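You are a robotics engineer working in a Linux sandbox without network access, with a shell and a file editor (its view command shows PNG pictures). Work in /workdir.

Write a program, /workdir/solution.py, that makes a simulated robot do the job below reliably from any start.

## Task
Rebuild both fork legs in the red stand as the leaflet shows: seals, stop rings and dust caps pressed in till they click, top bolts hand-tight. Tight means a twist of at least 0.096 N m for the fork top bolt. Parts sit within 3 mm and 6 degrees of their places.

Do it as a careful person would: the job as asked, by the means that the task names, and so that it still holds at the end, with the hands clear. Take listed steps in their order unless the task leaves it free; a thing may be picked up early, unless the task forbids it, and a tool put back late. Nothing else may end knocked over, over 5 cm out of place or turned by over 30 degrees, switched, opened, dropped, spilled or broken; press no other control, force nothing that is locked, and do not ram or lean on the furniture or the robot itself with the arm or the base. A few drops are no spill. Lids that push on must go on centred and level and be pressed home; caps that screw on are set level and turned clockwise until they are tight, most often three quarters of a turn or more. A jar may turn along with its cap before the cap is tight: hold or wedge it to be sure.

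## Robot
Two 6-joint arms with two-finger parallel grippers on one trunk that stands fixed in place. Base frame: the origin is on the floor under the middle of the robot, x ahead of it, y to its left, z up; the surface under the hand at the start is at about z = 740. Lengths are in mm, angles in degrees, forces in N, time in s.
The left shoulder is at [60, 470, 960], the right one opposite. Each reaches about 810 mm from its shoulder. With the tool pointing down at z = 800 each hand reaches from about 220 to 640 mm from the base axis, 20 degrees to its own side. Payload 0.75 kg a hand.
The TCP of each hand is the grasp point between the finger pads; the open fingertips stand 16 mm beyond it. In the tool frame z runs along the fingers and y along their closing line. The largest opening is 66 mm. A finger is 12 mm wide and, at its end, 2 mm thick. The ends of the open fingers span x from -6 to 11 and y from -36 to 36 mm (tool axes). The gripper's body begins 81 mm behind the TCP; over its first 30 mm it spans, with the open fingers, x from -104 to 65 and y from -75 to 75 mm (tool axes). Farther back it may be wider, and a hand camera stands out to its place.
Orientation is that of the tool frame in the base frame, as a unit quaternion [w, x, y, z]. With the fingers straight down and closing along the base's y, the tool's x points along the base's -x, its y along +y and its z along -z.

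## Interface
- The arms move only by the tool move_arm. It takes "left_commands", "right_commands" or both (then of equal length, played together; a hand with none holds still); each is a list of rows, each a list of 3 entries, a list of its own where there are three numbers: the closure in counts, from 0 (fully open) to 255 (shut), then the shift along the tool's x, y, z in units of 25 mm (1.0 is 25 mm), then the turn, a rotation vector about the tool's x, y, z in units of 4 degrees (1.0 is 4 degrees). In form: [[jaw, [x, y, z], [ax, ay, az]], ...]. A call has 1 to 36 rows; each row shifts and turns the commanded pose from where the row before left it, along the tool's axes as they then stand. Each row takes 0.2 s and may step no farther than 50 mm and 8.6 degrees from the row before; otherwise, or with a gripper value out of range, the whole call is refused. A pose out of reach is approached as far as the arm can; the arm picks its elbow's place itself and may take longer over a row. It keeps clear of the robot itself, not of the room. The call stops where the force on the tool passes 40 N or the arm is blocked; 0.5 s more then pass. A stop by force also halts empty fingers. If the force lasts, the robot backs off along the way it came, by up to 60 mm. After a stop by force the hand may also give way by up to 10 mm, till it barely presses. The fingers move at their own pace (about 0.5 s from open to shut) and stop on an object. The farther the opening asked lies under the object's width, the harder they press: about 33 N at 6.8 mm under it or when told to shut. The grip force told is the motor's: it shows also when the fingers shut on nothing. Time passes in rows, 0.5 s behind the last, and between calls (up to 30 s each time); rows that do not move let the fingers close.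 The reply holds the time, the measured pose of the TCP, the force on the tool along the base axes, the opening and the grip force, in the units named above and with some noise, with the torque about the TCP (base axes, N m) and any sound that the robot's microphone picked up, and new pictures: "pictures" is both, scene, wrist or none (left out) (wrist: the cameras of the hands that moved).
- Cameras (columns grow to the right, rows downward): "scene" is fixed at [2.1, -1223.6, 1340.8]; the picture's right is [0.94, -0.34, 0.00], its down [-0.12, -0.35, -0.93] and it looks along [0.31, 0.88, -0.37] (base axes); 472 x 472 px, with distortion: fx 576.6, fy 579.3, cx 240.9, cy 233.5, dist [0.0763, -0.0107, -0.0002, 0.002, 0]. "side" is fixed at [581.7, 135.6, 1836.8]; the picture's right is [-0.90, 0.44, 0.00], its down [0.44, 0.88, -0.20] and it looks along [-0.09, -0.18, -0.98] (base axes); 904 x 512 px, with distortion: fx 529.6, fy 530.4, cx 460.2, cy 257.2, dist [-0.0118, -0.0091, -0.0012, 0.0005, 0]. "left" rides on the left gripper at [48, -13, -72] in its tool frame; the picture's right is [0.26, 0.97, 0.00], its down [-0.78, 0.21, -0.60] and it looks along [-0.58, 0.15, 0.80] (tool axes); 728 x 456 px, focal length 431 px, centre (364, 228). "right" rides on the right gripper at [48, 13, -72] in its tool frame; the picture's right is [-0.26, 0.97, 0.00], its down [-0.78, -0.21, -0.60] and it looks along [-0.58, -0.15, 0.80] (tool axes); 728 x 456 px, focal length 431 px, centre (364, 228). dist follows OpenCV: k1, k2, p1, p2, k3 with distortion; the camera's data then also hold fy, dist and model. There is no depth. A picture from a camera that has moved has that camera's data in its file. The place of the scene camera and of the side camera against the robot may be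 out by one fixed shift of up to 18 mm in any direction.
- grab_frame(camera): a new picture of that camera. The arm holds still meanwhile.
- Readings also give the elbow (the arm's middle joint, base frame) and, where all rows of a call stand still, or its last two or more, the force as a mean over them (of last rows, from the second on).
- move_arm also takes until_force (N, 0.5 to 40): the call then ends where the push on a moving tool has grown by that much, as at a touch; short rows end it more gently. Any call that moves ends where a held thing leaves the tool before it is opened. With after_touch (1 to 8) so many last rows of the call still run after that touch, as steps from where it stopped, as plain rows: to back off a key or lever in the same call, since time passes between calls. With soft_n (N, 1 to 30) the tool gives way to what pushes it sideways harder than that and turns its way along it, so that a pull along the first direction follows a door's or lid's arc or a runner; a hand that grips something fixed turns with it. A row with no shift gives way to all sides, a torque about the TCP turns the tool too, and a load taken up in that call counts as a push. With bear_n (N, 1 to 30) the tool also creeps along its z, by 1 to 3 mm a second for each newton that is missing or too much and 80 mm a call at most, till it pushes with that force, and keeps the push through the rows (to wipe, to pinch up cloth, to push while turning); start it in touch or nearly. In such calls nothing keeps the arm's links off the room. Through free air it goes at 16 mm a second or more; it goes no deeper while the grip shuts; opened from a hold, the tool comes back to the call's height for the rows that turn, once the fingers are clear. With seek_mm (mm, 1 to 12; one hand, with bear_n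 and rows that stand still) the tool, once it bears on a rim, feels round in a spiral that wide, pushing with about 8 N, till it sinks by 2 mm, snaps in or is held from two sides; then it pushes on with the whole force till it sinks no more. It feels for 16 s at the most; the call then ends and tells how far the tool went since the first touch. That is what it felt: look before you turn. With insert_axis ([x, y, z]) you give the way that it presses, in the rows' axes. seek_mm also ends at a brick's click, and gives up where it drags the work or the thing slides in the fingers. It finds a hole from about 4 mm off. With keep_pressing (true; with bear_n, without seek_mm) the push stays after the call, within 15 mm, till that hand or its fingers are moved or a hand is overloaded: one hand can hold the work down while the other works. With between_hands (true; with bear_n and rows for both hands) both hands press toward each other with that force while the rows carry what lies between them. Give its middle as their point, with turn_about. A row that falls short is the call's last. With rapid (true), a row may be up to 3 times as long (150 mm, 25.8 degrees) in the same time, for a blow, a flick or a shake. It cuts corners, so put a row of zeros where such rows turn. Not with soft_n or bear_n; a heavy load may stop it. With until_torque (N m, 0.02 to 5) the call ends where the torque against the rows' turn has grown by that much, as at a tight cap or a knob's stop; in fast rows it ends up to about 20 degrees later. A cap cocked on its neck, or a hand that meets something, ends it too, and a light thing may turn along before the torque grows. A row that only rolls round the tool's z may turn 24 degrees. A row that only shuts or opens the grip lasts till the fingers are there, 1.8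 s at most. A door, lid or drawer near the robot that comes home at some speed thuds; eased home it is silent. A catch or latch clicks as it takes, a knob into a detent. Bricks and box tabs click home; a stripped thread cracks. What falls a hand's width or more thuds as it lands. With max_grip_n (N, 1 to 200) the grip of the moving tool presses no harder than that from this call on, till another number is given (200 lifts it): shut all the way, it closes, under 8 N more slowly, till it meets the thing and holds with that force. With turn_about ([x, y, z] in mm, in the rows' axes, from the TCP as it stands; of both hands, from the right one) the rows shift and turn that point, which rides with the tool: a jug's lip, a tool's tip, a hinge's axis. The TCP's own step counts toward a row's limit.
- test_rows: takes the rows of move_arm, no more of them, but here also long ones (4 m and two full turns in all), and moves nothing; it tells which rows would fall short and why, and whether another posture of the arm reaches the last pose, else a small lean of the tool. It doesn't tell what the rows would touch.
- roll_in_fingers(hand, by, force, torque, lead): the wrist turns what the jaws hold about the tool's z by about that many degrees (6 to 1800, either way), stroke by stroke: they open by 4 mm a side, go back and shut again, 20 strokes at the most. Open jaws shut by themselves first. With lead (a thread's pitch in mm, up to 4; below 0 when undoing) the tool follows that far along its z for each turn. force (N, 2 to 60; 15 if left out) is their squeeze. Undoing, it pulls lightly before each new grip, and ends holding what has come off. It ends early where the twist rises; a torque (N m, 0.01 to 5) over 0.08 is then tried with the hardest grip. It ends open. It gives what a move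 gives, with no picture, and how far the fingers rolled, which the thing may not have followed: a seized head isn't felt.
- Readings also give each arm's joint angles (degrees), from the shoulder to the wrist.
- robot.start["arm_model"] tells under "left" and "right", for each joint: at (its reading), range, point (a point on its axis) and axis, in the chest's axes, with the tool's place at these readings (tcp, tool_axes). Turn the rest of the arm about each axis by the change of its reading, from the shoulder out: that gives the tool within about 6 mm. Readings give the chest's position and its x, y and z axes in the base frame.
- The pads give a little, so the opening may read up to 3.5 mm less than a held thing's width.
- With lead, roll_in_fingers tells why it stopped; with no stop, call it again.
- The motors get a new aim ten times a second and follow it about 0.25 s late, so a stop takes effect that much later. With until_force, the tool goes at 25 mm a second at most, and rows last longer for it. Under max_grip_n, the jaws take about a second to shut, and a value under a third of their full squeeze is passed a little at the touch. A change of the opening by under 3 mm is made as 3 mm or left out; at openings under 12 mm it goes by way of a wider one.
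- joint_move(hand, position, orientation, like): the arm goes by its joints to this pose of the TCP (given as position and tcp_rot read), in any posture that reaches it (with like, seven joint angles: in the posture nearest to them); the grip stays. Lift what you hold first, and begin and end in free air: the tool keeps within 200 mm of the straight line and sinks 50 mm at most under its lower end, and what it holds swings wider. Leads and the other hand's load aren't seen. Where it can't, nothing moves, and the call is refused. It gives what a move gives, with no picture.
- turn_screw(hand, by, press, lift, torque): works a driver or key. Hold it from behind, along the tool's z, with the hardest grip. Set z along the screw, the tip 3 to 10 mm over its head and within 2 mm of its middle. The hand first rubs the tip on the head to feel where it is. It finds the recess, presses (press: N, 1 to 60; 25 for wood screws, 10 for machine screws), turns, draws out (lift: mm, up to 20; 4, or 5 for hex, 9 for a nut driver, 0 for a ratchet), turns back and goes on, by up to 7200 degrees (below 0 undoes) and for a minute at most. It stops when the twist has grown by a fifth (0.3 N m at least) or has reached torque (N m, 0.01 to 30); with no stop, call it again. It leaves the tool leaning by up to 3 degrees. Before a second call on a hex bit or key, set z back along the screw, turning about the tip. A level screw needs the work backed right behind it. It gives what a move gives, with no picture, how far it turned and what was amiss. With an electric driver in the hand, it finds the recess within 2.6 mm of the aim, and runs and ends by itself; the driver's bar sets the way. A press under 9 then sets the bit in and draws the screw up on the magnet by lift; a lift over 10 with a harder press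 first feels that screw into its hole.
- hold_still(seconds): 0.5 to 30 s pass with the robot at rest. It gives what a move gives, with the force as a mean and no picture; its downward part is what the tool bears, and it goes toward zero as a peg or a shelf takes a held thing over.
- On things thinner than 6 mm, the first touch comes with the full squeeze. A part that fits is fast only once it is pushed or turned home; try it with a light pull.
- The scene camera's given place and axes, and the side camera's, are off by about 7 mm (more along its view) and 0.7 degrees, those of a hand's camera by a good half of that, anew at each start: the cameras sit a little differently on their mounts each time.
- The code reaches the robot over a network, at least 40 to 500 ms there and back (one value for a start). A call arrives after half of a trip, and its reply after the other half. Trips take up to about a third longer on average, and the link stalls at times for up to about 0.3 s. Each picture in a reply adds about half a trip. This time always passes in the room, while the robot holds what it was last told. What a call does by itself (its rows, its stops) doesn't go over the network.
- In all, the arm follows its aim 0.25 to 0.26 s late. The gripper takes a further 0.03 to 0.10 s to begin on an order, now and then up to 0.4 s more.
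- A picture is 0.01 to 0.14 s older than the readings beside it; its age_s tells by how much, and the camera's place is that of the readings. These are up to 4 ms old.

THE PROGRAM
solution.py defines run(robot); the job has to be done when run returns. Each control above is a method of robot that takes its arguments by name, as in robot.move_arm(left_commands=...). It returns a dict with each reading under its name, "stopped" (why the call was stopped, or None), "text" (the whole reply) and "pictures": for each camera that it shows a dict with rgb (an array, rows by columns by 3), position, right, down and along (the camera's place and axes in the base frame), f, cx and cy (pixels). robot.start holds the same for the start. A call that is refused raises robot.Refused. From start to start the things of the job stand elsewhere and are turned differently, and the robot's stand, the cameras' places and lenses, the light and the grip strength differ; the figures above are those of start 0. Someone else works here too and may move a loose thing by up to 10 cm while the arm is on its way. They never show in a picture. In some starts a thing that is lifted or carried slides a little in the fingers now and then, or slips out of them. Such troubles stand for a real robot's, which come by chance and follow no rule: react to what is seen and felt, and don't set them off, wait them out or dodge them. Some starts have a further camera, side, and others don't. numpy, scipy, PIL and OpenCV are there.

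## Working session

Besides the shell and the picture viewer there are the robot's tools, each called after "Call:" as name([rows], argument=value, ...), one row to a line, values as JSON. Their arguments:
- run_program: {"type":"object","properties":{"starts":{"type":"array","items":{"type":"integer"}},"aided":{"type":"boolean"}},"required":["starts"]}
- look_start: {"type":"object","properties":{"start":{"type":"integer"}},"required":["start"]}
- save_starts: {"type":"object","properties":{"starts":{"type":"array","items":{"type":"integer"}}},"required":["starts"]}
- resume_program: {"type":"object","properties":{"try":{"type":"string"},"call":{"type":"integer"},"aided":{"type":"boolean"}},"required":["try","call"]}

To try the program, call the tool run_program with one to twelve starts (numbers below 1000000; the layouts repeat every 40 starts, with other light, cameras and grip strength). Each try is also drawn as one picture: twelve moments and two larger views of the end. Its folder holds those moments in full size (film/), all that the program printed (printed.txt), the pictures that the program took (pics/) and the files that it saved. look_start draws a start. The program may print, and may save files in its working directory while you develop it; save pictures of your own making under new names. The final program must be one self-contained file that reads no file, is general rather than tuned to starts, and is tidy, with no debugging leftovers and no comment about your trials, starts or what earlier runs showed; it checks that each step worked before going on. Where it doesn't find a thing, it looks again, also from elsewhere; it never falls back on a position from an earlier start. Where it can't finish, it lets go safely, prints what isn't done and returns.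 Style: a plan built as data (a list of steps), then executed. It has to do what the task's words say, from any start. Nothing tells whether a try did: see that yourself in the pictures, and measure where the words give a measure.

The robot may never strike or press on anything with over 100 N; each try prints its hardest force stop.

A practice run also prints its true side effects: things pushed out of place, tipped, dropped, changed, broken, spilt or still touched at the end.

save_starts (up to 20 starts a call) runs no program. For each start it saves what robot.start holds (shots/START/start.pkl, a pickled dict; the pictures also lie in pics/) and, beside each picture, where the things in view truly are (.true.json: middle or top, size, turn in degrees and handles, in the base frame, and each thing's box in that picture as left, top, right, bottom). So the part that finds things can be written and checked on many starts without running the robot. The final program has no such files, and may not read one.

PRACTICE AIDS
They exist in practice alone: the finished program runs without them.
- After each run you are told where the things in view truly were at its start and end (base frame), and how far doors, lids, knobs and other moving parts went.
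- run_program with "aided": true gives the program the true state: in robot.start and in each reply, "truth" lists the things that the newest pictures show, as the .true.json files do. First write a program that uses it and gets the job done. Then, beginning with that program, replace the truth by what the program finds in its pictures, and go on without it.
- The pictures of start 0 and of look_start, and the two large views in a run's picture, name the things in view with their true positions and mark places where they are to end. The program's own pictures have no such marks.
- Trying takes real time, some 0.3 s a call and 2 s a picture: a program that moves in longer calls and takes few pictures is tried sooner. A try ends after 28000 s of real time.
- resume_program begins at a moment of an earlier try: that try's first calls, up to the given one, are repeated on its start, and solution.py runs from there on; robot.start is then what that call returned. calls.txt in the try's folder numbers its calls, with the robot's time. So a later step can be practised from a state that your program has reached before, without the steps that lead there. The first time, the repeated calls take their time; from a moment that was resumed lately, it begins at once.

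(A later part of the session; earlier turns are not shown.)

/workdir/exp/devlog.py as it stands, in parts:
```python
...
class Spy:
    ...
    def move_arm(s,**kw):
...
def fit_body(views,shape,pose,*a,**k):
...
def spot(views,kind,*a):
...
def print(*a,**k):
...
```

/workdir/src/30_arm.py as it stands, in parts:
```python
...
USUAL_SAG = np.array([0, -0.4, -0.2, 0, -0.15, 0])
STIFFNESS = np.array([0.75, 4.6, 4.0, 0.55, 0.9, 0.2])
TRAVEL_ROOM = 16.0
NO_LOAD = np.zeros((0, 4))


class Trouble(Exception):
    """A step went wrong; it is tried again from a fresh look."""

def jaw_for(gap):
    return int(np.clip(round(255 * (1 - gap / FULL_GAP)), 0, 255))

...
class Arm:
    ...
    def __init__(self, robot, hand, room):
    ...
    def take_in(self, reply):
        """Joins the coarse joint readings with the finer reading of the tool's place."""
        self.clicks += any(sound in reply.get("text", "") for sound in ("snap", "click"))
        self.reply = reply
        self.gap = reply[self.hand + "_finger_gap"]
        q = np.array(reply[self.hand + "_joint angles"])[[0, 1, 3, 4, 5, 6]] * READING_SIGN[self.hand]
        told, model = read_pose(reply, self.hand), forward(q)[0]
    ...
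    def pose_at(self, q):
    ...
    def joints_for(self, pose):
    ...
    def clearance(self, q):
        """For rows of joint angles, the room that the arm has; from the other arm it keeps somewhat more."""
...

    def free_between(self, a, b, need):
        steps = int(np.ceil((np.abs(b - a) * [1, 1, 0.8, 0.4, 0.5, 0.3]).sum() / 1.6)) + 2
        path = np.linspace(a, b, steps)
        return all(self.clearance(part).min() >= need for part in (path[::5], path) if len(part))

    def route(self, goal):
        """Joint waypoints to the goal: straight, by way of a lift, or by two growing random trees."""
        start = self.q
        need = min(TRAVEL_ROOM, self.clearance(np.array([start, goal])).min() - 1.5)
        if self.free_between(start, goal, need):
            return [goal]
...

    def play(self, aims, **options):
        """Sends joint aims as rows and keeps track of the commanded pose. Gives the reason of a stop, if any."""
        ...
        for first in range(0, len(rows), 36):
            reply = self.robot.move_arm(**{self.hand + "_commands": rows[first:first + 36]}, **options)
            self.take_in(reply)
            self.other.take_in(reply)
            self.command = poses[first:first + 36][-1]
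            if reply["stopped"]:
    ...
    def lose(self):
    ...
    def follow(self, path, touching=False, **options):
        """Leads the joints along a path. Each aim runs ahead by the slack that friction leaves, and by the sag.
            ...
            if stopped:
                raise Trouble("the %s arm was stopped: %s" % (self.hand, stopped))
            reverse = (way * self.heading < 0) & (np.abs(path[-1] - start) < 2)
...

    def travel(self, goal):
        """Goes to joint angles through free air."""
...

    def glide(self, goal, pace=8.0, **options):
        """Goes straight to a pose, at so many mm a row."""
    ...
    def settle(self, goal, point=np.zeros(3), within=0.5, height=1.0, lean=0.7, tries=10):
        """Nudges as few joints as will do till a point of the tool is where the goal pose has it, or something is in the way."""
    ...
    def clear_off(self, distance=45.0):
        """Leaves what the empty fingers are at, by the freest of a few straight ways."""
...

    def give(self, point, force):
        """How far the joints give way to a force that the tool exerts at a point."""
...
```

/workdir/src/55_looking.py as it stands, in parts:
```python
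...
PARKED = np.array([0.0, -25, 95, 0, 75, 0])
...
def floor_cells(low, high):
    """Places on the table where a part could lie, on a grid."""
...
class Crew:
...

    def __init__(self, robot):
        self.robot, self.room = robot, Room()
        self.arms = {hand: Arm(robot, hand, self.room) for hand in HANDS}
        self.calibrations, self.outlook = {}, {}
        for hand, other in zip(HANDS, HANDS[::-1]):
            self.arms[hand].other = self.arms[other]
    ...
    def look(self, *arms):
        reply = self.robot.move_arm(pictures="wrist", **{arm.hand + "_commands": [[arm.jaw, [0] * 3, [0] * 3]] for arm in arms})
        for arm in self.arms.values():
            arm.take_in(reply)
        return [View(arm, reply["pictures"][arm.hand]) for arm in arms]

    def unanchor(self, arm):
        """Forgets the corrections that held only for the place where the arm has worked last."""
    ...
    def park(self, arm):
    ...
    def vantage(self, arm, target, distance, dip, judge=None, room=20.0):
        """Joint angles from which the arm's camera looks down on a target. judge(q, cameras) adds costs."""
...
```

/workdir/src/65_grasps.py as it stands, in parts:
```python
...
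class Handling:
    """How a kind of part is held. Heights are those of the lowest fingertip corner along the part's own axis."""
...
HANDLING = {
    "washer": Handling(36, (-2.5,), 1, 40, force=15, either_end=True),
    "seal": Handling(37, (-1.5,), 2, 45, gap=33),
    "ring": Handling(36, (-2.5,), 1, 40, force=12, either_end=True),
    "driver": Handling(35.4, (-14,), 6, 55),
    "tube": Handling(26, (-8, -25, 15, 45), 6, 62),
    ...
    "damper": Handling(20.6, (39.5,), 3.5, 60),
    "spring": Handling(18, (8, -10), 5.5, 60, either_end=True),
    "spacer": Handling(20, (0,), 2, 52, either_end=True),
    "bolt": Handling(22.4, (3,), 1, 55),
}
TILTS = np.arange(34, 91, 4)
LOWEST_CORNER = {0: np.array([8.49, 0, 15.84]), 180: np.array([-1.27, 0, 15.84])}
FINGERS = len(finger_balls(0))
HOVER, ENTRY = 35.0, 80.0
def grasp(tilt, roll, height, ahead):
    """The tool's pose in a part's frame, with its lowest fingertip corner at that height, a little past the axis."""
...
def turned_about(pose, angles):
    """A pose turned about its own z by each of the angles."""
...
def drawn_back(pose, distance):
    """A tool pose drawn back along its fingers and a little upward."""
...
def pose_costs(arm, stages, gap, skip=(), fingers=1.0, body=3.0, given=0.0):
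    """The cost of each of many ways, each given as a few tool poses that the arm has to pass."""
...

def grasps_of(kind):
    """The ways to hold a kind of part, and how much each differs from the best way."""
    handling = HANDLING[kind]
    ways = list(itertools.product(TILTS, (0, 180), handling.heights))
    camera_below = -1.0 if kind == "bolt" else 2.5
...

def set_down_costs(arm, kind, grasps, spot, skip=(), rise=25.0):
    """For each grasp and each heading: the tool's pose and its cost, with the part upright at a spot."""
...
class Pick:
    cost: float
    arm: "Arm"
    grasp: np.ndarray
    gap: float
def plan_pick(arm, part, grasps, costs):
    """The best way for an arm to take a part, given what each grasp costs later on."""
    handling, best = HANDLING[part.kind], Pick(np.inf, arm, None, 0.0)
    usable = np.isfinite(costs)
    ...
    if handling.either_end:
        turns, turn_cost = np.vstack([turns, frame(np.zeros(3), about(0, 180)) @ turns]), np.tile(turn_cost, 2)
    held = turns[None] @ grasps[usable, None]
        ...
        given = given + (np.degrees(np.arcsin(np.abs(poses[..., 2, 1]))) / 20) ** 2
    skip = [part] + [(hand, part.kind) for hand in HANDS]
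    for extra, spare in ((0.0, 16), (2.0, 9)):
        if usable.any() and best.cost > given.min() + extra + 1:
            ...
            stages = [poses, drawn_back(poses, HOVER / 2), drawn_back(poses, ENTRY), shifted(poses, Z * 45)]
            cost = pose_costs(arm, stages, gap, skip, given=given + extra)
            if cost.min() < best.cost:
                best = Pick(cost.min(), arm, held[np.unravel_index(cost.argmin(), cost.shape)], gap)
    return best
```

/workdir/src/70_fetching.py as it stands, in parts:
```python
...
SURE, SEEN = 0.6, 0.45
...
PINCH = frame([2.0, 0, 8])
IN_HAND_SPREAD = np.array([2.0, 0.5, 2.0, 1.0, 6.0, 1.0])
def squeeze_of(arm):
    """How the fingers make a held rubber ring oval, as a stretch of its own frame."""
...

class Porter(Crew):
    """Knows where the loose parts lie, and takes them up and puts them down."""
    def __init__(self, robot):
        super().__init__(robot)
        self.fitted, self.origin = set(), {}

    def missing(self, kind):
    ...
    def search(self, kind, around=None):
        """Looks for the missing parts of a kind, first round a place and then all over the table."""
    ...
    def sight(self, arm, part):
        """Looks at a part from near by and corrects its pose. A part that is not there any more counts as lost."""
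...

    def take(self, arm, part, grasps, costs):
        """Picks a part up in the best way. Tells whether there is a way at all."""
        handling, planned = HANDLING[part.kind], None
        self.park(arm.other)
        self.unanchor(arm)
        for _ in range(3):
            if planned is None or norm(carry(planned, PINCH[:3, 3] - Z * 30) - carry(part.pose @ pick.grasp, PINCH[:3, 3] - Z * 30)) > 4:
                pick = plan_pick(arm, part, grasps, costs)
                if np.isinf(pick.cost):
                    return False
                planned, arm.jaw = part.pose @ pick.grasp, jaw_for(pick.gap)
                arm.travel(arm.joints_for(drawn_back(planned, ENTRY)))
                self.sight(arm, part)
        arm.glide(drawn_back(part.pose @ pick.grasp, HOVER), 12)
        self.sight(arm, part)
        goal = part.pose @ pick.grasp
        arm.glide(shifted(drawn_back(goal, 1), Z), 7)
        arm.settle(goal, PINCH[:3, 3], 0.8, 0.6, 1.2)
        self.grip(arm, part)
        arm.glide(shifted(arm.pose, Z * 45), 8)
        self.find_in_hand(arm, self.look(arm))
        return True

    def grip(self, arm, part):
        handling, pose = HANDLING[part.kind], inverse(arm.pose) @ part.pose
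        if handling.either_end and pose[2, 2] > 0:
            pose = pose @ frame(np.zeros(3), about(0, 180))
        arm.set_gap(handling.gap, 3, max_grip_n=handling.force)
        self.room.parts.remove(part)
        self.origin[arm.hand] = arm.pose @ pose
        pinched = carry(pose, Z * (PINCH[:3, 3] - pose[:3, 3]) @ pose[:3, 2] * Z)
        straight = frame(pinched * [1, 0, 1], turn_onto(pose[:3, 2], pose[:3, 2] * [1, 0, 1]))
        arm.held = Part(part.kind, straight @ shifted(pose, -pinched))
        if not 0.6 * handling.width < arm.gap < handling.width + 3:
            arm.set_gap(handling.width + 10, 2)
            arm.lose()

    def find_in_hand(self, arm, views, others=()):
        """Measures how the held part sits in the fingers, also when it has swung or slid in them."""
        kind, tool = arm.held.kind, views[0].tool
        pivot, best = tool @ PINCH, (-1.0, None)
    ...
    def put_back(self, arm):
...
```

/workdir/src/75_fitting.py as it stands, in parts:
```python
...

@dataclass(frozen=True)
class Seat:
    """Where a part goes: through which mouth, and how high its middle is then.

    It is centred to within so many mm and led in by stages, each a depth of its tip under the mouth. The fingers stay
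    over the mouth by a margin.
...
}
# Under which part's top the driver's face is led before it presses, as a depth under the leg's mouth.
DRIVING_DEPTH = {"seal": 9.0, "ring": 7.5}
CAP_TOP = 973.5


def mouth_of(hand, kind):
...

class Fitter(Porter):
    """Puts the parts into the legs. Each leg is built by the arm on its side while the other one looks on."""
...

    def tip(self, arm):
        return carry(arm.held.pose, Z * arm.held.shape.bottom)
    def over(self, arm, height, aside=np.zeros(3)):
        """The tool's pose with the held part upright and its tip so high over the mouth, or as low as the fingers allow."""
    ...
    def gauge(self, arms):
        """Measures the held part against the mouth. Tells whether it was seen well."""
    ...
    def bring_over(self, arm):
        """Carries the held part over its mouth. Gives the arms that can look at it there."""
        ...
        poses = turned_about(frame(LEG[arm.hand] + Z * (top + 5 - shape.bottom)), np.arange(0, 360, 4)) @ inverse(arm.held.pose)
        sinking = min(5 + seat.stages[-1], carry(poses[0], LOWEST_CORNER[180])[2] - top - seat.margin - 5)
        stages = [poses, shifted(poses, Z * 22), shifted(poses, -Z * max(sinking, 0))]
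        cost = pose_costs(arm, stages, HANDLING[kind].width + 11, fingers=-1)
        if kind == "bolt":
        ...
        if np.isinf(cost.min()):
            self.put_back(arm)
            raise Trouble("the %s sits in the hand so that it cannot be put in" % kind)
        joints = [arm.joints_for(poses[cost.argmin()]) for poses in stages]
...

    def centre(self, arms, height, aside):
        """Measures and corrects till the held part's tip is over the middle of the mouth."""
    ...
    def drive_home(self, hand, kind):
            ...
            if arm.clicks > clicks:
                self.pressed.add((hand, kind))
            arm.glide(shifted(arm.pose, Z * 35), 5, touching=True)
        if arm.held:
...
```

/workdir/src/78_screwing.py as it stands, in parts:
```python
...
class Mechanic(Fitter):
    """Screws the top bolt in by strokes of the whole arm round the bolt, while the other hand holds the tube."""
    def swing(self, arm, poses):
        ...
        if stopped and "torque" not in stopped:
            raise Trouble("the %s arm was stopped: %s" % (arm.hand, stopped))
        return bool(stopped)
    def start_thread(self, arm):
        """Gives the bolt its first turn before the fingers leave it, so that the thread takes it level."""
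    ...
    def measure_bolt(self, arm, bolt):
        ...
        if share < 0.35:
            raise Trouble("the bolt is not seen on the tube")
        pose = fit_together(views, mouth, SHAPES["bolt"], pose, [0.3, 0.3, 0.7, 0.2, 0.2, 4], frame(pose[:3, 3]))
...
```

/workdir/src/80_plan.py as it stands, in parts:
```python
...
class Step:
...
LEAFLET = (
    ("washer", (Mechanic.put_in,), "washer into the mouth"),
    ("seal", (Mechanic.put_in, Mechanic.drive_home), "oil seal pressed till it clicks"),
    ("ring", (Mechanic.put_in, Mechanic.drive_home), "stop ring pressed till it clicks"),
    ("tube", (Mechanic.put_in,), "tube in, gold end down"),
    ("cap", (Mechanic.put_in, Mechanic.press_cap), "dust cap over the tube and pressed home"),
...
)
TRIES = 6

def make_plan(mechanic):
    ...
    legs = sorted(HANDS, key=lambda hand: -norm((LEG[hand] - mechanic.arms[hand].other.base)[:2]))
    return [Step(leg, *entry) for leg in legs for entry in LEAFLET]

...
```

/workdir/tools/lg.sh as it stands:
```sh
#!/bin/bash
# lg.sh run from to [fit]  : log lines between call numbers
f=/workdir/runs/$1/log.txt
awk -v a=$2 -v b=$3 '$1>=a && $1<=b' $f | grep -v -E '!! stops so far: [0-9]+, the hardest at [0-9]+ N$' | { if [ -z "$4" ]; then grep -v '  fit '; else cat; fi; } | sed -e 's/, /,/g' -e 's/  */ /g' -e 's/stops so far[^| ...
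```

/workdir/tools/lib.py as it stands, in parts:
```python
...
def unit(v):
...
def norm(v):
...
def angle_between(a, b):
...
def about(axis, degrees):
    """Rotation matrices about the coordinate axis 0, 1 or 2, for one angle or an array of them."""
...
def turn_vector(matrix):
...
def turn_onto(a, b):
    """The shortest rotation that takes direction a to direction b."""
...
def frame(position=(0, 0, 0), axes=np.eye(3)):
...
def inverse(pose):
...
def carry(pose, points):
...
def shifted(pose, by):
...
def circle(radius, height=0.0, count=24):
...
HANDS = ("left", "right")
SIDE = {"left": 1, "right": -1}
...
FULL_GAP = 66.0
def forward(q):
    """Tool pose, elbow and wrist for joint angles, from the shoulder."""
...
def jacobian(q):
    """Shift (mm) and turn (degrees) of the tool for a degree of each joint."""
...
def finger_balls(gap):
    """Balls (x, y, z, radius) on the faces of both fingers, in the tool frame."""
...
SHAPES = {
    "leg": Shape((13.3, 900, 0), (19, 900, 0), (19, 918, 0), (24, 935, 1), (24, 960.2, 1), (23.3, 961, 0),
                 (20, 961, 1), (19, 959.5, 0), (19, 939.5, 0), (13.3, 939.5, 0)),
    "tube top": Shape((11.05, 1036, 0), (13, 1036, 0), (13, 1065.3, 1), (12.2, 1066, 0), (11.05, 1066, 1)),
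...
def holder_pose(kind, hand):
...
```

View /workdir/view/a.png

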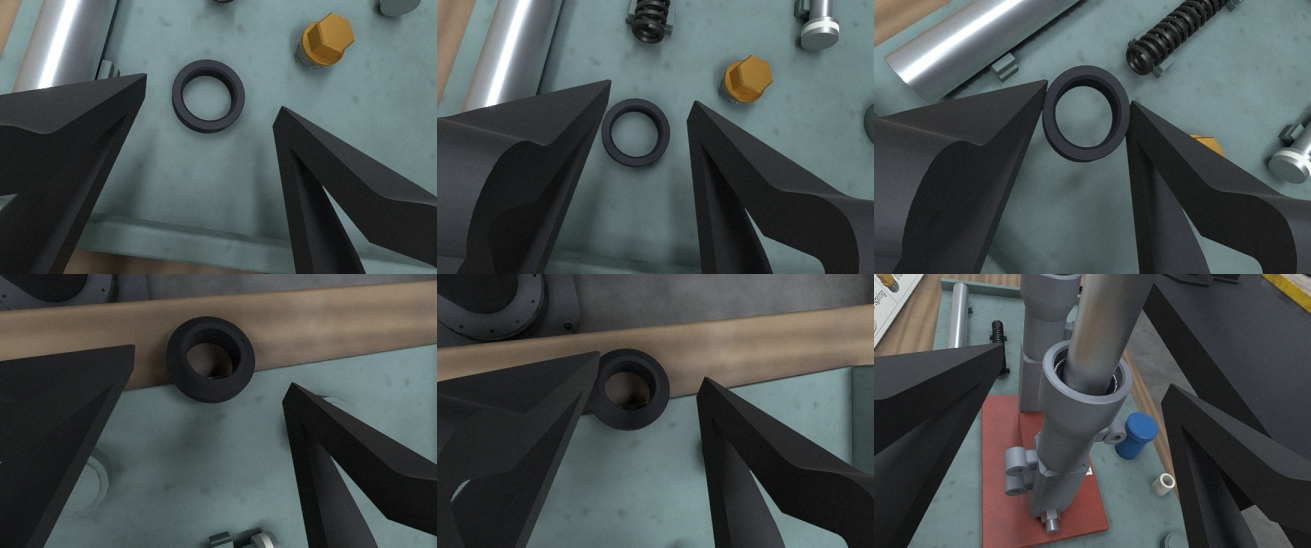

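```bash
cd /workdir; tools/lg.sh 041_start0 99 99 fit | head -5; cp -r src /tmp/src_041; python3 - <<'E'
import re
def sub(path,old,new):
    s=open(path).read(); assert s.count(old)==1,(path,s.count(old),old[:60]); open(path,'w').write(s.replace(old,new))
p='src/30_arm.py'
sub(p,'''TRAVEL_ROOM = 16.0
''','''TRAVEL_ROOM = 16.0
STRETCHED = 76.0
SWEEP = np.array([1, 1, 0.8, 0.4, 0.5, 0.3])
''')
sub(p,'''def jaw_for(gap):''','''class Stopped(Trouble):
    """A move through free air was stopped."""


def jaw_for(gap):''')
sub(p,'''        self.reply = reply
        self.gap = reply[self.hand + "_finger_gap"]
''','''        self.gap, self.grip_force = reply[self.hand + "_finger_gap"], reply[self.hand + "_grasp_force"]
        self.force = np.array(reply[self.hand + "_contact_force"], float)
''')
sub(p,'''    def free_between(self, a, b, need):
        steps = int(np.ceil((np.abs(b - a) * [1, 1, 0.8, 0.4, 0.5, 0.3]).sum() / 1.6)) + 2
        path = np.linspace(a, b, steps)
        return all(self.clearance(part).min() >= need for part in (path[::5], path) if len(part))
''','''    def free_between(self, a, b, need):
        path = np.linspace(a, b, int(np.abs(b - a) @ SWEEP / 1.6) + 3)
        return all((self.clearance(part) >= need(part)).all() for part in (path[::5], path))
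''')
sub(p,'''        start = self.q
        need = min(TRAVEL_ROOM, self.clearance(np.array([start, goal])).min() - 1.5)
        if self.free_between''','''        start, ends = self.q, np.array([self.q, goal])
        at_ends = self.clearance(ends)
        if at_ends[1] < -4:
            raise Trouble("the goal of the %s arm is not free" % self.hand)

        def need(q):
            return np.minimum(TRAVEL_ROOM, (at_ends - 2 + 0.5 * np.abs(q[:, None] - ends) @ SWEEP).min(1))

        if self.free_between''')
sub(p,'''    def play(self, aims, **options):''','''    def send(self, **arguments):
        try:
            reply = self.robot.move_arm(**arguments)
        except self.robot.Refused as refusal:
            raise Trouble("a move was refused: %s" % refusal)
        self.take_in(reply)
        self.other.take_in(reply)
        return reply

    def play(self, aims, **options):''')
sub(p,'''            reply = self.robot.move_arm(**{self.hand + "_commands": rows[first:first + 36]}, **options)
            self.take_in(reply)
            self.other.take_in(reply)
''','''            reply = self.send(**{self.hand + "_commands": rows[first:first + 36]}, **options)
''')
sub(p,'''                raise Trouble("the %s arm was stopped: %s" % (self.hand, stopped))''','''                raise Stopped("the %s arm was %s" % (self.hand, stopped))''')
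s=open(p).read()
a=s.index('    def travel(self, goal):'); b=s.index('    def glide(self')
s=s[:a]+'''    def paced(self, waypoints, haste):
        """A path through waypoints that starts and ends gently and slows down where the elbow is stretched."""
        path = [self.q]
        for waypoint in waypoints:
            start, shares = path[-1], np.linspace(0, 1, 30)
            q = start + np.outer(shares, waypoint - start)
            poses = forward(q)[0]
            rows = np.maximum(norm(np.diff(poses[:, :3, 3], axis=0)) / 42,
                              norm(turn_vector(np.swapaxes(poses[:-1, :3, :3], 1, 2) @ poses[1:, :3, :3])) / 8.0)
            clock = np.r_[0, np.cumsum(rows / (haste * np.clip((q[1:, 2] - 38) / 42, 0.2, 1)) + 1e-6)]
            ticks = np.linspace(0, clock[-1], int(clock[-1]) + 3)[1:]
            path += list(start + np.outer(np.interp(ticks, clock, shares), waypoint - start))
        return np.array([path[0] + 0.3 * (path[1] - path[0])] + path[1:-1]
                        + [path[-1] + share * (path[-2] - path[-1]) for share in (0.4, 0.1, 0)])

    def travel(self, goal):
        """Goes to joint angles through free air. A stretched arm may read its own friction as a push, and goes on slower."""
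        drift = 0.6 * (self.sag - USUAL_SAG)
        self.command, self.sag = forward(self.aim - drift)[0], self.sag - drift
        for haste in (1.0, 0.5, 0.3, 0.3):
            try:
                self.follow(self.paced(self.route(goal), haste))
                return
            except Stopped:
                if self.q[2] > STRETCHED:
                    raise
        raise Trouble("the %s arm does not get on" % self.hand)

'''+s[b:]
a=s.index('    def give(self'); 
s=s[:a]+'''    def dipped(self, q, point, depth):
        """Joint angles with the shoulder alone turned so far that a point of the tool sinks by a depth."""
        reach = norm((carry(self.pose_at(q), point) - self.base)[:2])
        return q + [0, np.degrees(depth / reach), 0, 0, 0, 0]

    def dip(self, point, depth):
        """Lowers a point of the tool by the shoulder alone: friction holds the other joints exactly as they are."""
        return self.follow(np.linspace(self.q, self.dipped(self.q, point, depth), int(abs(depth) / 2) + 3)[1:], touching=True)

    def give(self, point, force):
        """How far the joints give way to a force that the tool exerts at a point."""
        lever = self.pose[:3, :3] @ point
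        moves = jacobian(self.q + self.offsets)
        return (np.degrees(moves[:3].T @ force) + moves[3:].T @ np.cross(lever, force)) / 1000 / STIFFNESS

    def push(self, point, forces):
        """Pushes straight down at a point of the tool with one force after the other, till something clicks."""
        aim, clicks, trim = self.aim, self.clicks, np.zeros(3)
        for force in forces:
            if self.play([aim + self.give(point, -Z * force - trim)] * 2):
                return
            if self.clicks > clicks:
                break
            trim += 0.6 * np.clip(Z * force - self.force, -7, 7)
        self.play([(aim + self.aim) / 2, aim, aim])

    def set_gap(self, gap, rows=1, **options):
        self.jaw = jaw_for(gap)
        self.play([self.aim] * rows, **options)
'''
open(p,'w').write(s)

p='src/55_looking.py'
sub(p,'''        reply = self.robot.move_arm(pictures="wrist", **{arm.hand + "_commands": [[arm.jaw, [0] * 3, [0] * 3]] for arm in arms})
        for arm in self.arms.values():
            arm.take_in(reply)
''','''        reply = arms[0].send(pictures="wrist", **{arm.hand + "_commands": [[arm.jaw, [0] * 3, [0] * 3]] for arm in arms})
''')

p='src/65_grasps.py'
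sub(p,'''    "washer": Handling(36, (-2.5,), 1, 40, force=15, either_end=True),
    "seal": Handling(37, (-1.5,), 2, 45, gap=33),
    "ring": Handling(36, (-2.5,), 1, 40, force=12, either_end=True),''','''    "washer": Handling(36, (-2.5, -0.8), 1, 40, force=15, either_end=True),
    "seal": Handling(37, (0,), 2, 45, gap=32),
    "ring": Handling(36, (-2.5, -0.6), 1, 40, force=12, either_end=True),''')
sub(p,'''Handling(18, (8, -10), 5.5''','''Handling(18, (8, -10, 40), 5.5''')
sub(p,'''Handling(20, (0,), 2, 52''','''Handling(20, (0, 5), 2, 52''')
sub(p,'''TILTS = np.arange(34, 91, 4)
''','''TILTS, ALL_TILTS = np.arange(34, 91, 4), np.arange(34, 147, 8)
THIN = ("washer", "ring")
UPSIDE_DOWN = frame(np.zeros(3), about(0, 180))
''')
sub(p,'''def grasps_of(kind):''','''def grasps_of(kind, tilts=TILTS):''')
sub(p,'''itertools.product(TILTS, (0, 180), handling.heights)''','''itertools.product(tilts, (0, 180), handling.heights)''')
s=open(p).read()
a=s.index('def set_down_costs'); b=s.index('@dataclass\nclass Pick')
s=s[:a]+'''def release_gap(kind):
    return min(FULL_GAP, HANDLING[kind].width + 11)


def set_down_costs(arm, kind, grasps, pose):
    """What it costs, with each grasp, to hold a part at a pose, turned about its own axis as is best."""
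    poses = turned_about(pose, np.arange(0, 360, 6))[None] @ grasps[:, None]
    skip = [(hand, kind) for hand in HANDS if kind in THIN]
    return pose_costs(arm, [poses, shifted(poses, Z * 25)], release_gap(kind), skip).min(1)


'''+s[b:]
open(p,'w').write(s)
sub(p,'''    arm: "Arm"
''','')
sub(p,'Pick(np.inf, arm, None, 0.0)','Pick(np.inf, None, 0.0)')
sub(p,'Pick(cost.min(), arm, held','Pick(cost.min(), held')
sub(p,'''frame(np.zeros(3), about(0, 180)) @ turns]''','''UPSIDE_DOWN @ turns]''')
sub(p,'''    skip = [part] + [(hand, part.kind) for hand in HANDS]
''','''    skip = [part] + [(hand, part.kind) for hand in HANDS if part.kind in THIN]
''')
sub(p,'''pose_costs(arm, stages, gap, skip, given=given + extra)''','''pose_costs(arm, stages, gap, skip, -1.0 if part.kind in THIN else 1.0, given=given + extra)''')

p='src/70_fetching.py'
sub(p,'''        self.fitted, self.origin = set(), {}
''','''        self.fitted, self.driver_home = set(), None
''')
s=open(p).read()
a=s.index('    def take(self')
s=s[:a]+'''    def take(self, arm, part, grasps, costs):
        """Picks a part up in the best way. Tells whether there is a way at all."""
        self.park(arm.other)
        self.unanchor(arm)
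        for _ in range(3):
            pick, expected = plan_pick(arm, part, grasps, costs), part.pose
            if np.isinf(pick.cost):
                return False
            arm.jaw = jaw_for(pick.gap)
            arm.travel(arm.joints_for(drawn_back(part.pose @ pick.grasp, ENTRY)))
            self.sight(arm, part)
            knuckle = carry(pick.grasp, -Z * 22)
            if norm(carry(part.pose, knuckle) - carry(expected, knuckle)) < 4:
                break
        arm.glide(drawn_back(part.pose @ pick.grasp, HOVER), 12)
        self.sight(arm, part)
        goal = part.pose @ pick.grasp
        tips = carry(goal, finger_balls(pick.gap)[:, :3])
        grazing = self.room.distance(tips, [part] + [(hand, part.kind) for hand in HANDS]).min() < 1.0
        goal = shifted(goal, Z * 2 * grazing)
        arm.glide(shifted(drawn_back(goal, 1), Z), 7)
        arm.settle(goal, PINCH[:3, 3], 0.8, 0.6, 1.2)
        if grazing:
            arm.dip(PINCH[:3, 3], 4)
        self.grip(arm, part)
        arm.glide(shifted(arm.pose, Z * 45), 8)
        self.find_in_hand(arm, self.look(arm))
        return True

    def grip(self, arm, part):
        """Shuts the fingers on a part, which draws its axis into their middle plane."""
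        handling, pose = HANDLING[part.kind], inverse(arm.pose) @ part.pose
        if handling.either_end and pose[2, 2] > 0:
            pose = pose @ UPSIDE_DOWN
        if part.kind == "driver" and self.driver_home is None:
            self.driver_home = part.pose if part.pose[2, 2] > 0.99 else frame(DRIVER_HOME)
        middle, axis = pose[:3, 3], pose[:3, 2]
        pinched = middle + axis * ((PINCH[:3, 3] - middle) @ axis)
        straight = frame(pinched * [1, 0, 1], turn_onto(axis, axis * [1, 0, 1]))
        self.room.parts.remove(part)
        arm.held = Part(part.kind, straight @ shifted(pose, -pinched))
        arm.set_gap(handling.gap, 3, max_grip_n=handling.force)
        if not feels_held(arm):
            arm.lose()

    def find_in_hand(self, arm, views, others=()):
        """Measures how the held part sits in the fingers, also when it has swung or slid in them. Tells whether it is seen."""
        kind, tool = arm.held.kind, views[0].tool
        pivot, best = tool @ PINCH, (-1.0, None)
        guesses = [shifted(pivot @ frame(np.zeros(3), about(1, swing)) @ inverse(PINCH) @ arm.held.pose, -Z * slide)
                   for slide in (0, 5, 10) for swing in (0, 7, -7, 15, -15, 28, -28)]
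        alike = np.array([likeness(views, kind, guess, others) for guess in guesses])
        for k in dict.fromkeys([0] + list(np.argsort(-alike)[:2])):
            pose, share, count = fit_body(views, arm.held.shape, guesses[k], IN_HAND_SPREAD, pivot, others, (25, 8, 4, 2),
                                          squeeze_of(arm))
            sureness = (0.6 * share + 0.4 * likeness(views, kind, pose, others)) * (count > 15) - 0.03 * (k > 0)
            best = max(best, (sureness, pose), key=lambda fit: fit[0])
            if sureness > 0.62:
                break
        if not feels_held(arm) and (best[0] < 0.62 or not HANDLING[kind].gap):
            arm.lose()
        if best[0] > 0.35:
            arm.held.pose = inverse(tool) @ best[1]
        return best[0] > 0.35

    def let_go(self, arm):
        """Opens the fingers and takes the hand away. Gives the part as it was at that moment."""
        part, arm.held = Part(arm.held.kind, arm.pose @ arm.held.pose), None
        arm.set_gap(release_gap(part.kind), 2)
        self.room.parts.append(part)
        arm.clear_off()
        return part

    def rests(self, arm, kind):
        """Poses in which a part can be laid aside on an arm's half of the tray: in its holder, or where there is most room."""
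        if kind in HOLDERS and not taken(holder_pose(kind, arm.hand)[:3, 3], self.room.parts):
            return [holder_pose(kind, arm.hand)]
        cells = floor_cells((320, 40), (540, 340)) * [1, SIDE[arm.hand], 1]
        around = np.array([circle(radius, 0, 20) for radius in range(0, 70, 5)])
        room = np.cumprod((self.room.distance(cells[:, None, None] + around) > 5.5).all(2), 1).sum(1)
        spots = [cells[np.argmax(room - norm(cells[:, :2] - [x, y * SIDE[arm.hand]]) / 40)] for x, y in ((420, 250), (340, 70))]
        return [shifted(pose, np.r_[spot[:2], TRAY]) for spot in spots for pose in attitudes(kind) if pose[2, 2] > -0.5]

    def set_down(self, arm, rests):
        """Puts the held part down at the handiest of some poses and looks whether it stays there."""
        kind, angles = arm.held.kind, np.arange(-180, 180, 6)
        self.park(arm.other)
        self.unanchor(arm)
        poses = np.array([turned_about(rest, angles) for rest in rests])
        tools = poses @ inverse(arm.held.pose)
        cost = pose_costs(arm, [tools, shifted(tools, Z * 45)], release_gap(kind), [(hand, kind) for hand in HANDS if kind in THIN],
                          -4.0, given=np.abs(angles) * (kind == "driver") + 3 * (poses[..., 2, 2] < 0.5))
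        if np.isinf(cost.min()):
            raise Trouble("the %s hand finds no way to put the %s down" % (arm.hand, kind))
        pose = poses[np.unravel_index(cost.argmin(), cost.shape)]
        arm.travel(arm.joints_for(shifted(pose, Z * 45) @ inverse(arm.held.pose)))
        self.find_in_hand(arm, self.look(arm))
        goal = pose @ inverse(arm.held.pose)
        arm.glide(shifted(goal, Z * 5))
        arm.settle(shifted(goal, Z * 4), arm.held.place, 1.0, 1.2, 1.5, 5)
        arm.dip(arm.held.place, 1 + carry(arm.pose, arm.held.place)[2] - pose[2, 3])
        part = self.let_go(arm)
        part.pose = pose
        self.sight(arm, part)

    def put_aside(self, arm):
        """Puts the driver back where it stood, and any other part where it can be taken up anew."""
        if arm.held.kind == "driver":
            self.set_down(arm, [self.driver_home])
            self.driver_home = None
        else:
            self.set_down(arm, self.rests(arm, arm.held.kind))

    def relay(self, arm, part, grasps, costs):
        """Moves a part, with either hand and in any grasp, to where the arm can take it in one of the grasps it needs."""
        rests = self.rests(arm, part.kind)
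        handy = np.array([plan_pick(arm, Part(part.kind, rest), grasps, costs).cost for rest in rests])
        any_grasps = grasps_of(part.kind, ALL_TILTS)[0]
        for k in np.argsort(handy)[:np.isfinite(handy).sum()]:
            for porter in (arm, arm.other):
                if self.take(porter, part, any_grasps, set_down_costs(porter, part.kind, any_grasps, rests[k])):
                    self.set_down(porter, [rests[k]])
                    return self.room.parts[-1]
        raise Trouble("the hands find no way to take the %s" % part.kind)

    def fetch(self, arm, kind, spot):
        """Takes up a part so that the arm can then hold it upright at a spot."""
        for hand in self.arms.values():
            if hand.held and (hand is not arm or hand.held.kind != kind):
                self.put_aside(hand)
        if arm.held:
            return
        grasps, costs = grasps_of(kind)
        costs = costs + set_down_costs(arm, kind, grasps, frame(spot))
        if not any(part.kind == kind for part in self.room.parts):
            self.search(kind)
        parts = [part for part in self.room.parts if part.kind == kind]
        if not parts:
            raise Trouble("no %s is to be seen" % kind)
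        part = max(parts, key=lambda part: part.place[1] * SIDE[arm.hand] + 1000 * (part.place[2] > 900))
        if not self.take(arm, part, grasps, costs) and not self.take(arm, self.relay(arm, part, grasps, costs), grasps, costs):
            raise Trouble("the %s hand finds no way to take the %s" % (arm.hand, kind))
'''
s=s.replace('''class Porter(Crew):''','''def feels_held(arm):
    """Whether opening and grip force fit the part that the hand is thought to hold."""
    return 0.6 * HANDLING[arm.held.kind].width < arm.gap < 2 * arm.held.shape.radius + 3 and arm.grip_force > 0.45


class Porter(Crew):''')
open(p,'w').write(s)

p='src/75_fitting.py'
s=open(p).read()
a=s.index('    It is centred to within'); b=s.index('# Under which part')
s=s[:a]+'''    It hovers over the mouth till it is centred to within so many mm. Its tip enters to a first depth, helped by pushes
    if need be, and is then led on to a last one. The fingers stay over the mouth by a margin.
    """
    mouth: str
    height: float
    within: float
    entry: float
    depth: float = 0.0
    margin: float = 1.0
    pushes: tuple = ()
    hover: float = 3.0


SEATS = {
    "washer": Seat("leg", 940.3, 0.8, 0, margin=0.3),
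    "seal": Seat("leg", 948, 0.6, 5, margin=0),
    "ring": Seat("leg", 954, 0.8, 0, margin=0.3),
    "driver": Seat("leg", 983, 0.8, 5, pushes=(6, 11), hover=4.5),
    "tube": Seat("leg", 936, 0.8, 20, 150, 7, (4, 8)),
    "cap": Seat("tube top", 965, 0.55, 6, 14),
    "damper": Seat("tube top", 856, 1.2, 12, 90, 1.5),
    "spring": Seat("tube top", 966, 0.8, 9, 60, 3, (2,)),
    "spacer": Seat("tube top", 1039, 0.6, 6, 12, 1.5, (2,)),
    "bolt": Seat("tube top", 1072, 0.6, 5.5, pushes=(2, 4)),
}
OUT_IN_THE_OPEN = ("driver", "tube", "cap", "bolt")
'''+s[b:]
a=s.index('    def __init__(self, robot):'); b=s.index('    def tip(self')
s=s[:a]+'''    def __init__(self, robot):
        super().__init__(robot)
        self.cap_height, self.clicks_before = {}, {}

'''+s[b:]
s=s.replace('seat.stages[-1]','max(seat.entry, seat.depth)').replace('HANDLING[kind].width + 11, fingers=-1','release_gap(kind), fingers=-1').replace('self.put_back(arm)\n            raise','self.put_aside(arm)\n            raise')
a=s.index('    def centre(self')
s=s[:a]+'''    def centre(self, arms, aside):
        """Measures and corrects till a dip of the shoulder alone would bring the held part into the middle of the mouth."""
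        arm = arms[0]
        seat, lean = SEATS[arm.held.kind], np.clip(80 / arm.held.shape.length, 0.7, 2.0)

        def hovering():
            return arm.pose_at(arm.dipped(arm.joints_for(self.over(arm, 0, aside)), self.tip(arm), -seat.hover))

        for attempt in range(6):
            arm.settle(hovering(), self.tip(arm), 0.65 * seat.within, 1.0, lean, 6)
            if self.gauge(arms):
                goal = hovering()
                miss = self.beyond(arm, goal)
                if (norm(miss[:2]) < seat.within * (1 + attempt / 4) and abs(miss[2]) < 1.8
                        and norm(turn_vector(goal[:3, :3] @ arm.pose[:3, :3].T)) < 2 * lean):
                    return True
        return False

    def beyond(self, arm, goal):
        """From where the held part's tip would be at a pose of the tool to where it is."""
        return carry(arm.pose, self.tip(arm)) - carry(goal, self.tip(arm))

    def enter(self, arms):
        """Dips the centred part into the mouth. Tells whether it has gone in."""
        arm, seat = arms[0], SEATS[arms[0].held.kind]
        goal = self.over(arm, -seat.entry)
        arm.dip(self.tip(arm), min(self.beyond(arm, goal)[2] + 0.5, seat.hover + 7))
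        if seat.entry > 7:
            arm.glide(goal, 2.5, touching=True)
        elif self.beyond(arm, goal)[2] > 0.8:
            arm.dip(self.tip(arm), min(2 * self.beyond(arm, goal)[2], 4))
        for force in seat.pushes:
            if self.beyond(arm, goal)[2] > 2:
                arm.push(self.tip(arm), [force])
        if not seat.entry:
            return norm(self.beyond(arm, goal)[:2]) < 1.5
        self.gauge(arms)
        miss = self.beyond(arm, self.over(arm, -seat.entry))
        return norm(miss[:2]) < 3 and miss[2] < max(2.5, seat.entry / 3) and angle_between((arm.pose @ arm.held.pose)[:3, 2], Z) < 7

    def lead_in(self, arm):
        """Brings the held part to its mouth and leads it in as far as the fingers can follow."""
        kind, arms = arm.held.kind, self.bring_over(arm)
        seat = SEATS[kind]
        for attempt in range(5):
            if not self.gauge(arms):
                break
            if attempt == 0:
                arm.glide(self.over(arm, seat.hover + 5), 6)
                self.gauge(arms)
            if self.centre(arms, (attempt > 1) * 0.7 * about(2, 120 * attempt) @ X) and self.enter(arms):
                for depth in sorted({min(seat.depth, 50), seat.depth} - {0}):
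                    arm.glide(self.over(arm, -depth), 2.0 if depth < 20 else 5.0, touching=True)
                return
            self.lift_out(arm, seat.hover + 5)
        self.lift_out(arm, 25)
        self.put_aside(arm)
        raise Trouble("the %s does not go into its mouth" % kind)

    def lift_out(self, arm, height):
        """Raises the held part till its tip is so high over the mouth."""
        top = SHAPES[SEATS[arm.held.kind].mouth].top
        arm.glide(shifted(arm.pose, Z * max(top + height - carry(arm.pose, self.tip(arm))[2], 2)), 5, touching=True)

    def put_in(self, hand, kind):
        arm = self.arms[hand]
        self.clicks_before.setdefault((hand, kind), arm.clicks)
        if (hand, kind) in self.fitted:
            return
        self.fetch(arm, kind, LEG[hand] + Z * (SHAPES[SEATS[kind].mouth].top + 5 - SHAPES[kind].bottom))
        self.lead_in(arm)
        if kind == "bolt":
            self.start_thread(arm)
        arm.lost = self.let_go(arm)
        self.trace(arm)
        if (hand, kind) not in self.fitted:
            raise Trouble("the %s has not gone into its place" % kind)

    # -- checking

    def trace(self, arm):
        """Finds out what has become of a part that has left the hand. If it left at its mouth and lies nowhere, it is inside."""
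        part = arm.lost
        self.room.parts = [other for other in self.room.parts if other is not part]
        at_mouth = norm((part.place - LEG[arm.hand])[:2]) < 30 and part.place[2] > RIM - 30
        if not (at_mouth and self.inspect(arm, part)):
            missing = self.missing(part.kind)
            self.search(part.kind, part.place)
            if at_mouth and part.kind not in OUT_IN_THE_OPEN and self.missing(part.kind) == missing:
                self.fitted.add((arm.hand, part.kind))
        arm.lost = None

    def doubt(self, hand, kind, why):
        """Takes a part for lost at its seat, so that it is looked for again."""
        self.fitted.discard((hand, kind))
        self.arms[hand].lost = Part(kind, frame(LEG[hand] + Z * max(SEATS[kind].height, SHAPES[SEATS[kind].mouth].top)))
        raise Trouble(why)

    def inspect(self, arm, part):
        """Looks for a part at its mouth. Tells whether it has been found, be it in its place or caught on the way."""
        hand, kind, leg = arm.hand, part.kind, LEG[arm.hand]
        mouth = mouth_of(hand, "cap" if kind == "tube" else kind)
        if kind == "tube":
            self.room.columns[hand, "tube"] = (leg, 13, TUBE_TOP)
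        views = self.views_of(arm, leg + Z * mouth[0].top, 35 if kind in OUT_IN_THE_OPEN else 65)
        seen = [anchor(view, *mouth) for view in views]
        if kind == "tube" and any(seen):
            self.fitted.add((hand, kind))
            return True
        caught, sureness = self.find_on_mouth(views, part, mouth)
        if kind == "cap" and (sureness < SURE or caught.place[2] < TUBE_TOP - 6):
            return self.find_cap(arm, views)
        if kind == "tube":
            del self.room.columns[hand, "tube"]
        if sureness > SURE and sticks_out(caught, mouth[0].top):
            self.room.parts.append(caught)
            return True
        if kind in ("damper", "spring"):
            placed = carry(part.pose, Z * part.shape.bottom)[2] < TUBE_TOP - 8
        else:
            pose = frame(leg + Z * SEATS[kind].height)
            found, sureness = refit(views[:1], kind, pose, [mouth], 1.0, 2.0)
            placed = kind not in ("driver", "tube") and sureness > 0.3 and norm(found.place - pose[:3, 3]) < 5
        if placed:
            self.fitted.add((hand, kind))
            if kind == "bolt":
                self.room.columns[hand, "tube"] = (leg, 13, TUBE_TOP + 19)
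        return placed

    def views_of(self, arm, target, dip):
        """Fresh views of a target: from the arm's own best vantage, and from the other arm if that looks on."""
        arm.jaw = 0
        for distance in (135, 175, 230):
            q = self.vantage(arm, target, distance, dip, room=18)
            if q is not None:
                arm.travel(q)
                break
        return self.look(*[arm, arm.other][:1 + (np.abs(arm.other.q - PARKED).max() > 8)])

    @staticmethod
    def find_on_mouth(views, part, mouth):
        """The best fit of a part on a mouth, near where it left the hand, and its sureness."""
        guesses = [frame(part.place - Z * sunk, about(2, way) @ about(1, tilt) @ about(2, -way) @ part.pose[:3, :3])
                   for sunk in (0, 4, 8) for tilt, way in [(0, 0)] + [(15, way) for way in range(0, 360, 60)]
                   if tilt == 0 or part.shape.length < 70]
        alike = np.array([likeness(views, part.kind, guess, [mouth]) for guess in guesses])
        fits = [refit(views, part.kind, guesses[k], [mouth], 2.5, 8.0, (20, 8, 4, 2)) for k in np.argsort(-alike)[:2]]
        return max(fits, key=lambda fit: fit[1])

    def find_cap(self, arm, views):
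        """Looks how far the dust cap has slid down the tube. Tells whether it is on the tube at all."""
        leg = LEG[arm.hand]
        view = self.views_of(arm, leg + Z * (CAP_TOP + 12), 25)[0]
        bodies = [LEGS[HANDS.index(arm.hand)], (SHAPES["tube"], frame(leg + Z * SEATS["tube"].height))]
        anchor(view, *bodies[0], [(SHAPES["cap"], frame(leg + Z * SEATS["cap"].height)), bodies[1]])
        guesses = [frame(leg + Z * height) for height in np.arange(SEATS["cap"].height, TUBE_TOP, 4)]
        alike = [likeness(views + [view], "cap", guess, bodies) for guess in guesses]
        cap, sureness = refit(views + [view], "cap", guesses[np.argmax(alike)], bodies, 1.0, 3.0)
        if sureness > SEEN:
            self.fitted.add((arm.hand, "cap"))
            self.cap_height[arm.hand] = cap.place[2]
            self.room.columns[arm.hand, "cap"] = (leg, 20, cap.place[2] + cap.shape.top)
        return sureness > SEEN

    # -- pressing

    def clicked(self, hand, kind):
        return self.arms[hand].clicks > self.clicks_before[hand, kind]

    def drive_home(self, hand, kind):
        """Presses the part in the leg's mouth home with the driver."""
        arm = self.arms[hand]
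        if not self.clicked(hand, kind):
            self.fetch(arm, "driver", LEG[hand] + Z * (RIM + 35))
            self.lead_in(arm)
            arm.glide(self.over(arm, -DRIVING_DEPTH[kind]), 1.5, touching=True)
            if not self.clicked(hand, kind):
                arm.push(self.tip(arm), FIRM_PUSH)
            self.lift_out(arm, 28)
        elif not arm.held and self.driver_home is not None:
            self.fetch(arm, "driver", self.driver_home[:3, 3])
        if arm.held:
            self.put_aside(arm)
        if not self.clicked(hand, kind):
            self.doubt(hand, kind, "the %s does not click" % kind)

    def press_cap(self, hand, kind):
        """Presses the dust cap home with the fingertips on both sides of the tube."""
        if self.clicked(hand, kind):
            return
        arm, ways = self.arms[hand], list(itertools.product(range(42, 70, 4), (0, 180)))
        grasps = np.array([grasp(tilt, roll, 0, 0) for tilt, roll in ways])
        lows = turned_about(frame(LEG[hand] + Z * (CAP_TOP + 8)), np.arange(0, 360, 6))[None] @ grasps[:, None]
        highs = shifted(lows, Z * max(0.0, self.cap_height[hand] - SEATS[kind].height))
        before = shifted(highs, -55 * unit(highs[..., :3, 2] * [1, 1, 0]) + Z * 8)
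        cost = pose_costs(arm, [lows, highs, before], 46, [(hand, "cap")],
                          given=np.array([[((tilt - 55) / 10) ** 2 + 3 * (roll == 0)] for tilt, roll in ways]))
        if np.isinf(cost.min()):
            raise Trouble("the %s hand cannot reach the dust cap" % hand)
        best = np.unravel_index(cost.argmin(), cost.shape)
        corner = LOWEST_CORNER[ways[best[0]][1]]
        self.park(arm.other)
        arm.jaw = jaw_for(46)
        arm.travel(arm.joints_for(before[best]))
        for _ in range(2):
            anchor(self.look(arm)[0], SHAPES["capped leg"], frame(LEG[hand]))
            arm.glide(highs[best])
        arm.set_gap(29.5, 2)
        if self.cap_height[hand] > SEATS[kind].height + 3:
            arm.glide(lows[best], 4, touching=True)
        arm.settle(shifted(lows[best], -Z * 4), corner, 0.7, 1.2, 1.5, 5)
        arm.dip(corner, 6)
        if not self.clicked(hand, kind):
            arm.push(corner, FIRM_PUSH[:7])
        arm.glide(shifted(arm.pose, Z * 10), 4, touching=True)
        arm.set_gap(46, 2)
        arm.glide(shifted(before[best], lows[best][:3, 3] - highs[best][:3, 3]), 10)
        if not self.clicked(hand, kind):
            self.doubt(hand, kind, "the dust cap does not click")
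        self.room.columns[hand, "cap"] = (LEG[hand], 20, CAP_TOP)
'''
s=s.replace('''CAP_TOP = 973.5
''','''FIRM_PUSH = (8, 13, 18, 22, 25, 28, 31, 33, 35, 36, 37)
CAP_TOP = 973.5
''').replace('''class Fitter(Porter):''','''def sticks_out(part, top):
    """Whether a part stands higher than in its seat and so far out of a mouth that it has to be taken up again."""
    if part.kind == "seal":
        return part.place[2] > top - 1
    raised = part.place[2] > SEATS[part.kind].height + 4 or part.kind == "driver"
    return raised and part.place[2] + part.shape.top > top - 1 or part.kind == "bolt" and angle_between(part.pose[:3, 2], Z) > 9


class Fitter(Porter):''')
open(p,'w').write(s)

p='src/78_screwing.py'
sub(p,'''        self.pressed.add((hand, kind))
''','')
sub(p,'''            raise Trouble("the bolt is not seen on the tube")''','''            self.doubt(arm.hand, "bolt", "the bolt is not seen on the tube")''')
sub(p,'''raise Trouble("the %s arm was stopped: %s" % (arm.hand, stopped))''','''raise Trouble("the %s arm was %s" % (arm.hand, stopped))''')

p='src/80_plan.py'
s=open(p).read()
a=s.index('TRIES = 6')
s=s[:a]+'''TRIES = 8


def make_plan(mechanic):
    """Both legs in the leaflet's order, first the one that lies farther from the arm that helps with it."""
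    legs = sorted(HANDS, key=lambda hand: -norm((LEG[hand] - mechanic.arms[hand].other.base)[:2]))
    return [Step(leg, *entry) for leg in legs for entry in LEAFLET]


def recover(mechanic):
    """Brings both hands into free air after a trouble, and finds what has been lost."""
    for arm in mechanic.arms.values():
        arm.claims = []
        if arm.held and norm((carry(arm.pose, mechanic.tip(arm)) - LEG[arm.hand])[:2]) < 15:
            mechanic.lift_out(arm, 25)
        elif arm.held and arm.clearance(arm.q)[0] < TRAVEL_ROOM:
            arm.glide(shifted(arm.pose, Z * 30), 6, touching=True)
        elif arm.clearance(arm.q)[0] < TRAVEL_ROOM:
            arm.set_gap(min(FULL_GAP, max(arm.gap + 10, 34)), 2)
            arm.clear_off()
    for arm in mechanic.arms.values():
        if arm.lost:
            mechanic.trace(arm)


def attempt(mechanic, words, actions, *arguments):
    """Carries some actions out, and tries again after a trouble. Tells whether they are done."""
    for count in range(TRIES):
        try:
            if count:
                recover(mechanic)
            for action in actions:
                action(mechanic, *arguments)
            return True
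        except Trouble as trouble:
            print("%s: %s" % (words, trouble))
    return False


def empty_hands(mechanic):
    recover(mechanic)
    for arm in mechanic.arms.values():
        if arm.held:
            mechanic.put_aside(arm)


def park_arms(mechanic):
    for arm in mechanic.arms.values():
        mechanic.park(arm)


def run(robot):
    mechanic = Mechanic(robot)
    ready = attempt(mechanic, "finding the parts", (Mechanic.take_stock,))
    undone = []
    for step in make_plan(mechanic):
        if not ready or any(other.leg == step.leg for other in undone):
            undone.append(step)
        elif not attempt(mechanic, step.words, step.actions, step.leg, step.kind):
            undone.append(step)
            attempt(mechanic, "letting go", (empty_hands,))
    attempt(mechanic, "taking the hands away", (park_arms,))
    for step in undone:
        print("not done:", step.words)
'''
s=s.replace('''    return [Step(leg, *entry) for leg in legs for entry in LEAFLET]''','''    return [Step(leg, kind, actions, "%s leg, %s" % (leg, words)) for leg in legs for kind, actions, words in LEAFLET]''')
open(p,'w').write(s)
E
python3 tools/build.py && echo ok
```

```text
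 99 363 fit (v44) seal moved [0.9,4.4,-1.9] turn 6.7 share 0.35 63
 99 363 fit (v44) seal moved [0.3,3.7,-2.3] turn 0.5 share 0.36 68
 99 363 fit (v44) seal moved [0.1,4.5,-3.5] turn 1.6 share 0.32 61
 99 363 find_in_hand left -> True held [498.8,319.7,783.5]^[-0.3,-26.8,50.6] tip [498.8,322,779.1] TRUE [499,313,754] tilt 0 yaw -108 bases ['[-0,0,-0]','[0,-0,-0]']
 99 363 < take -> True 
ok
```

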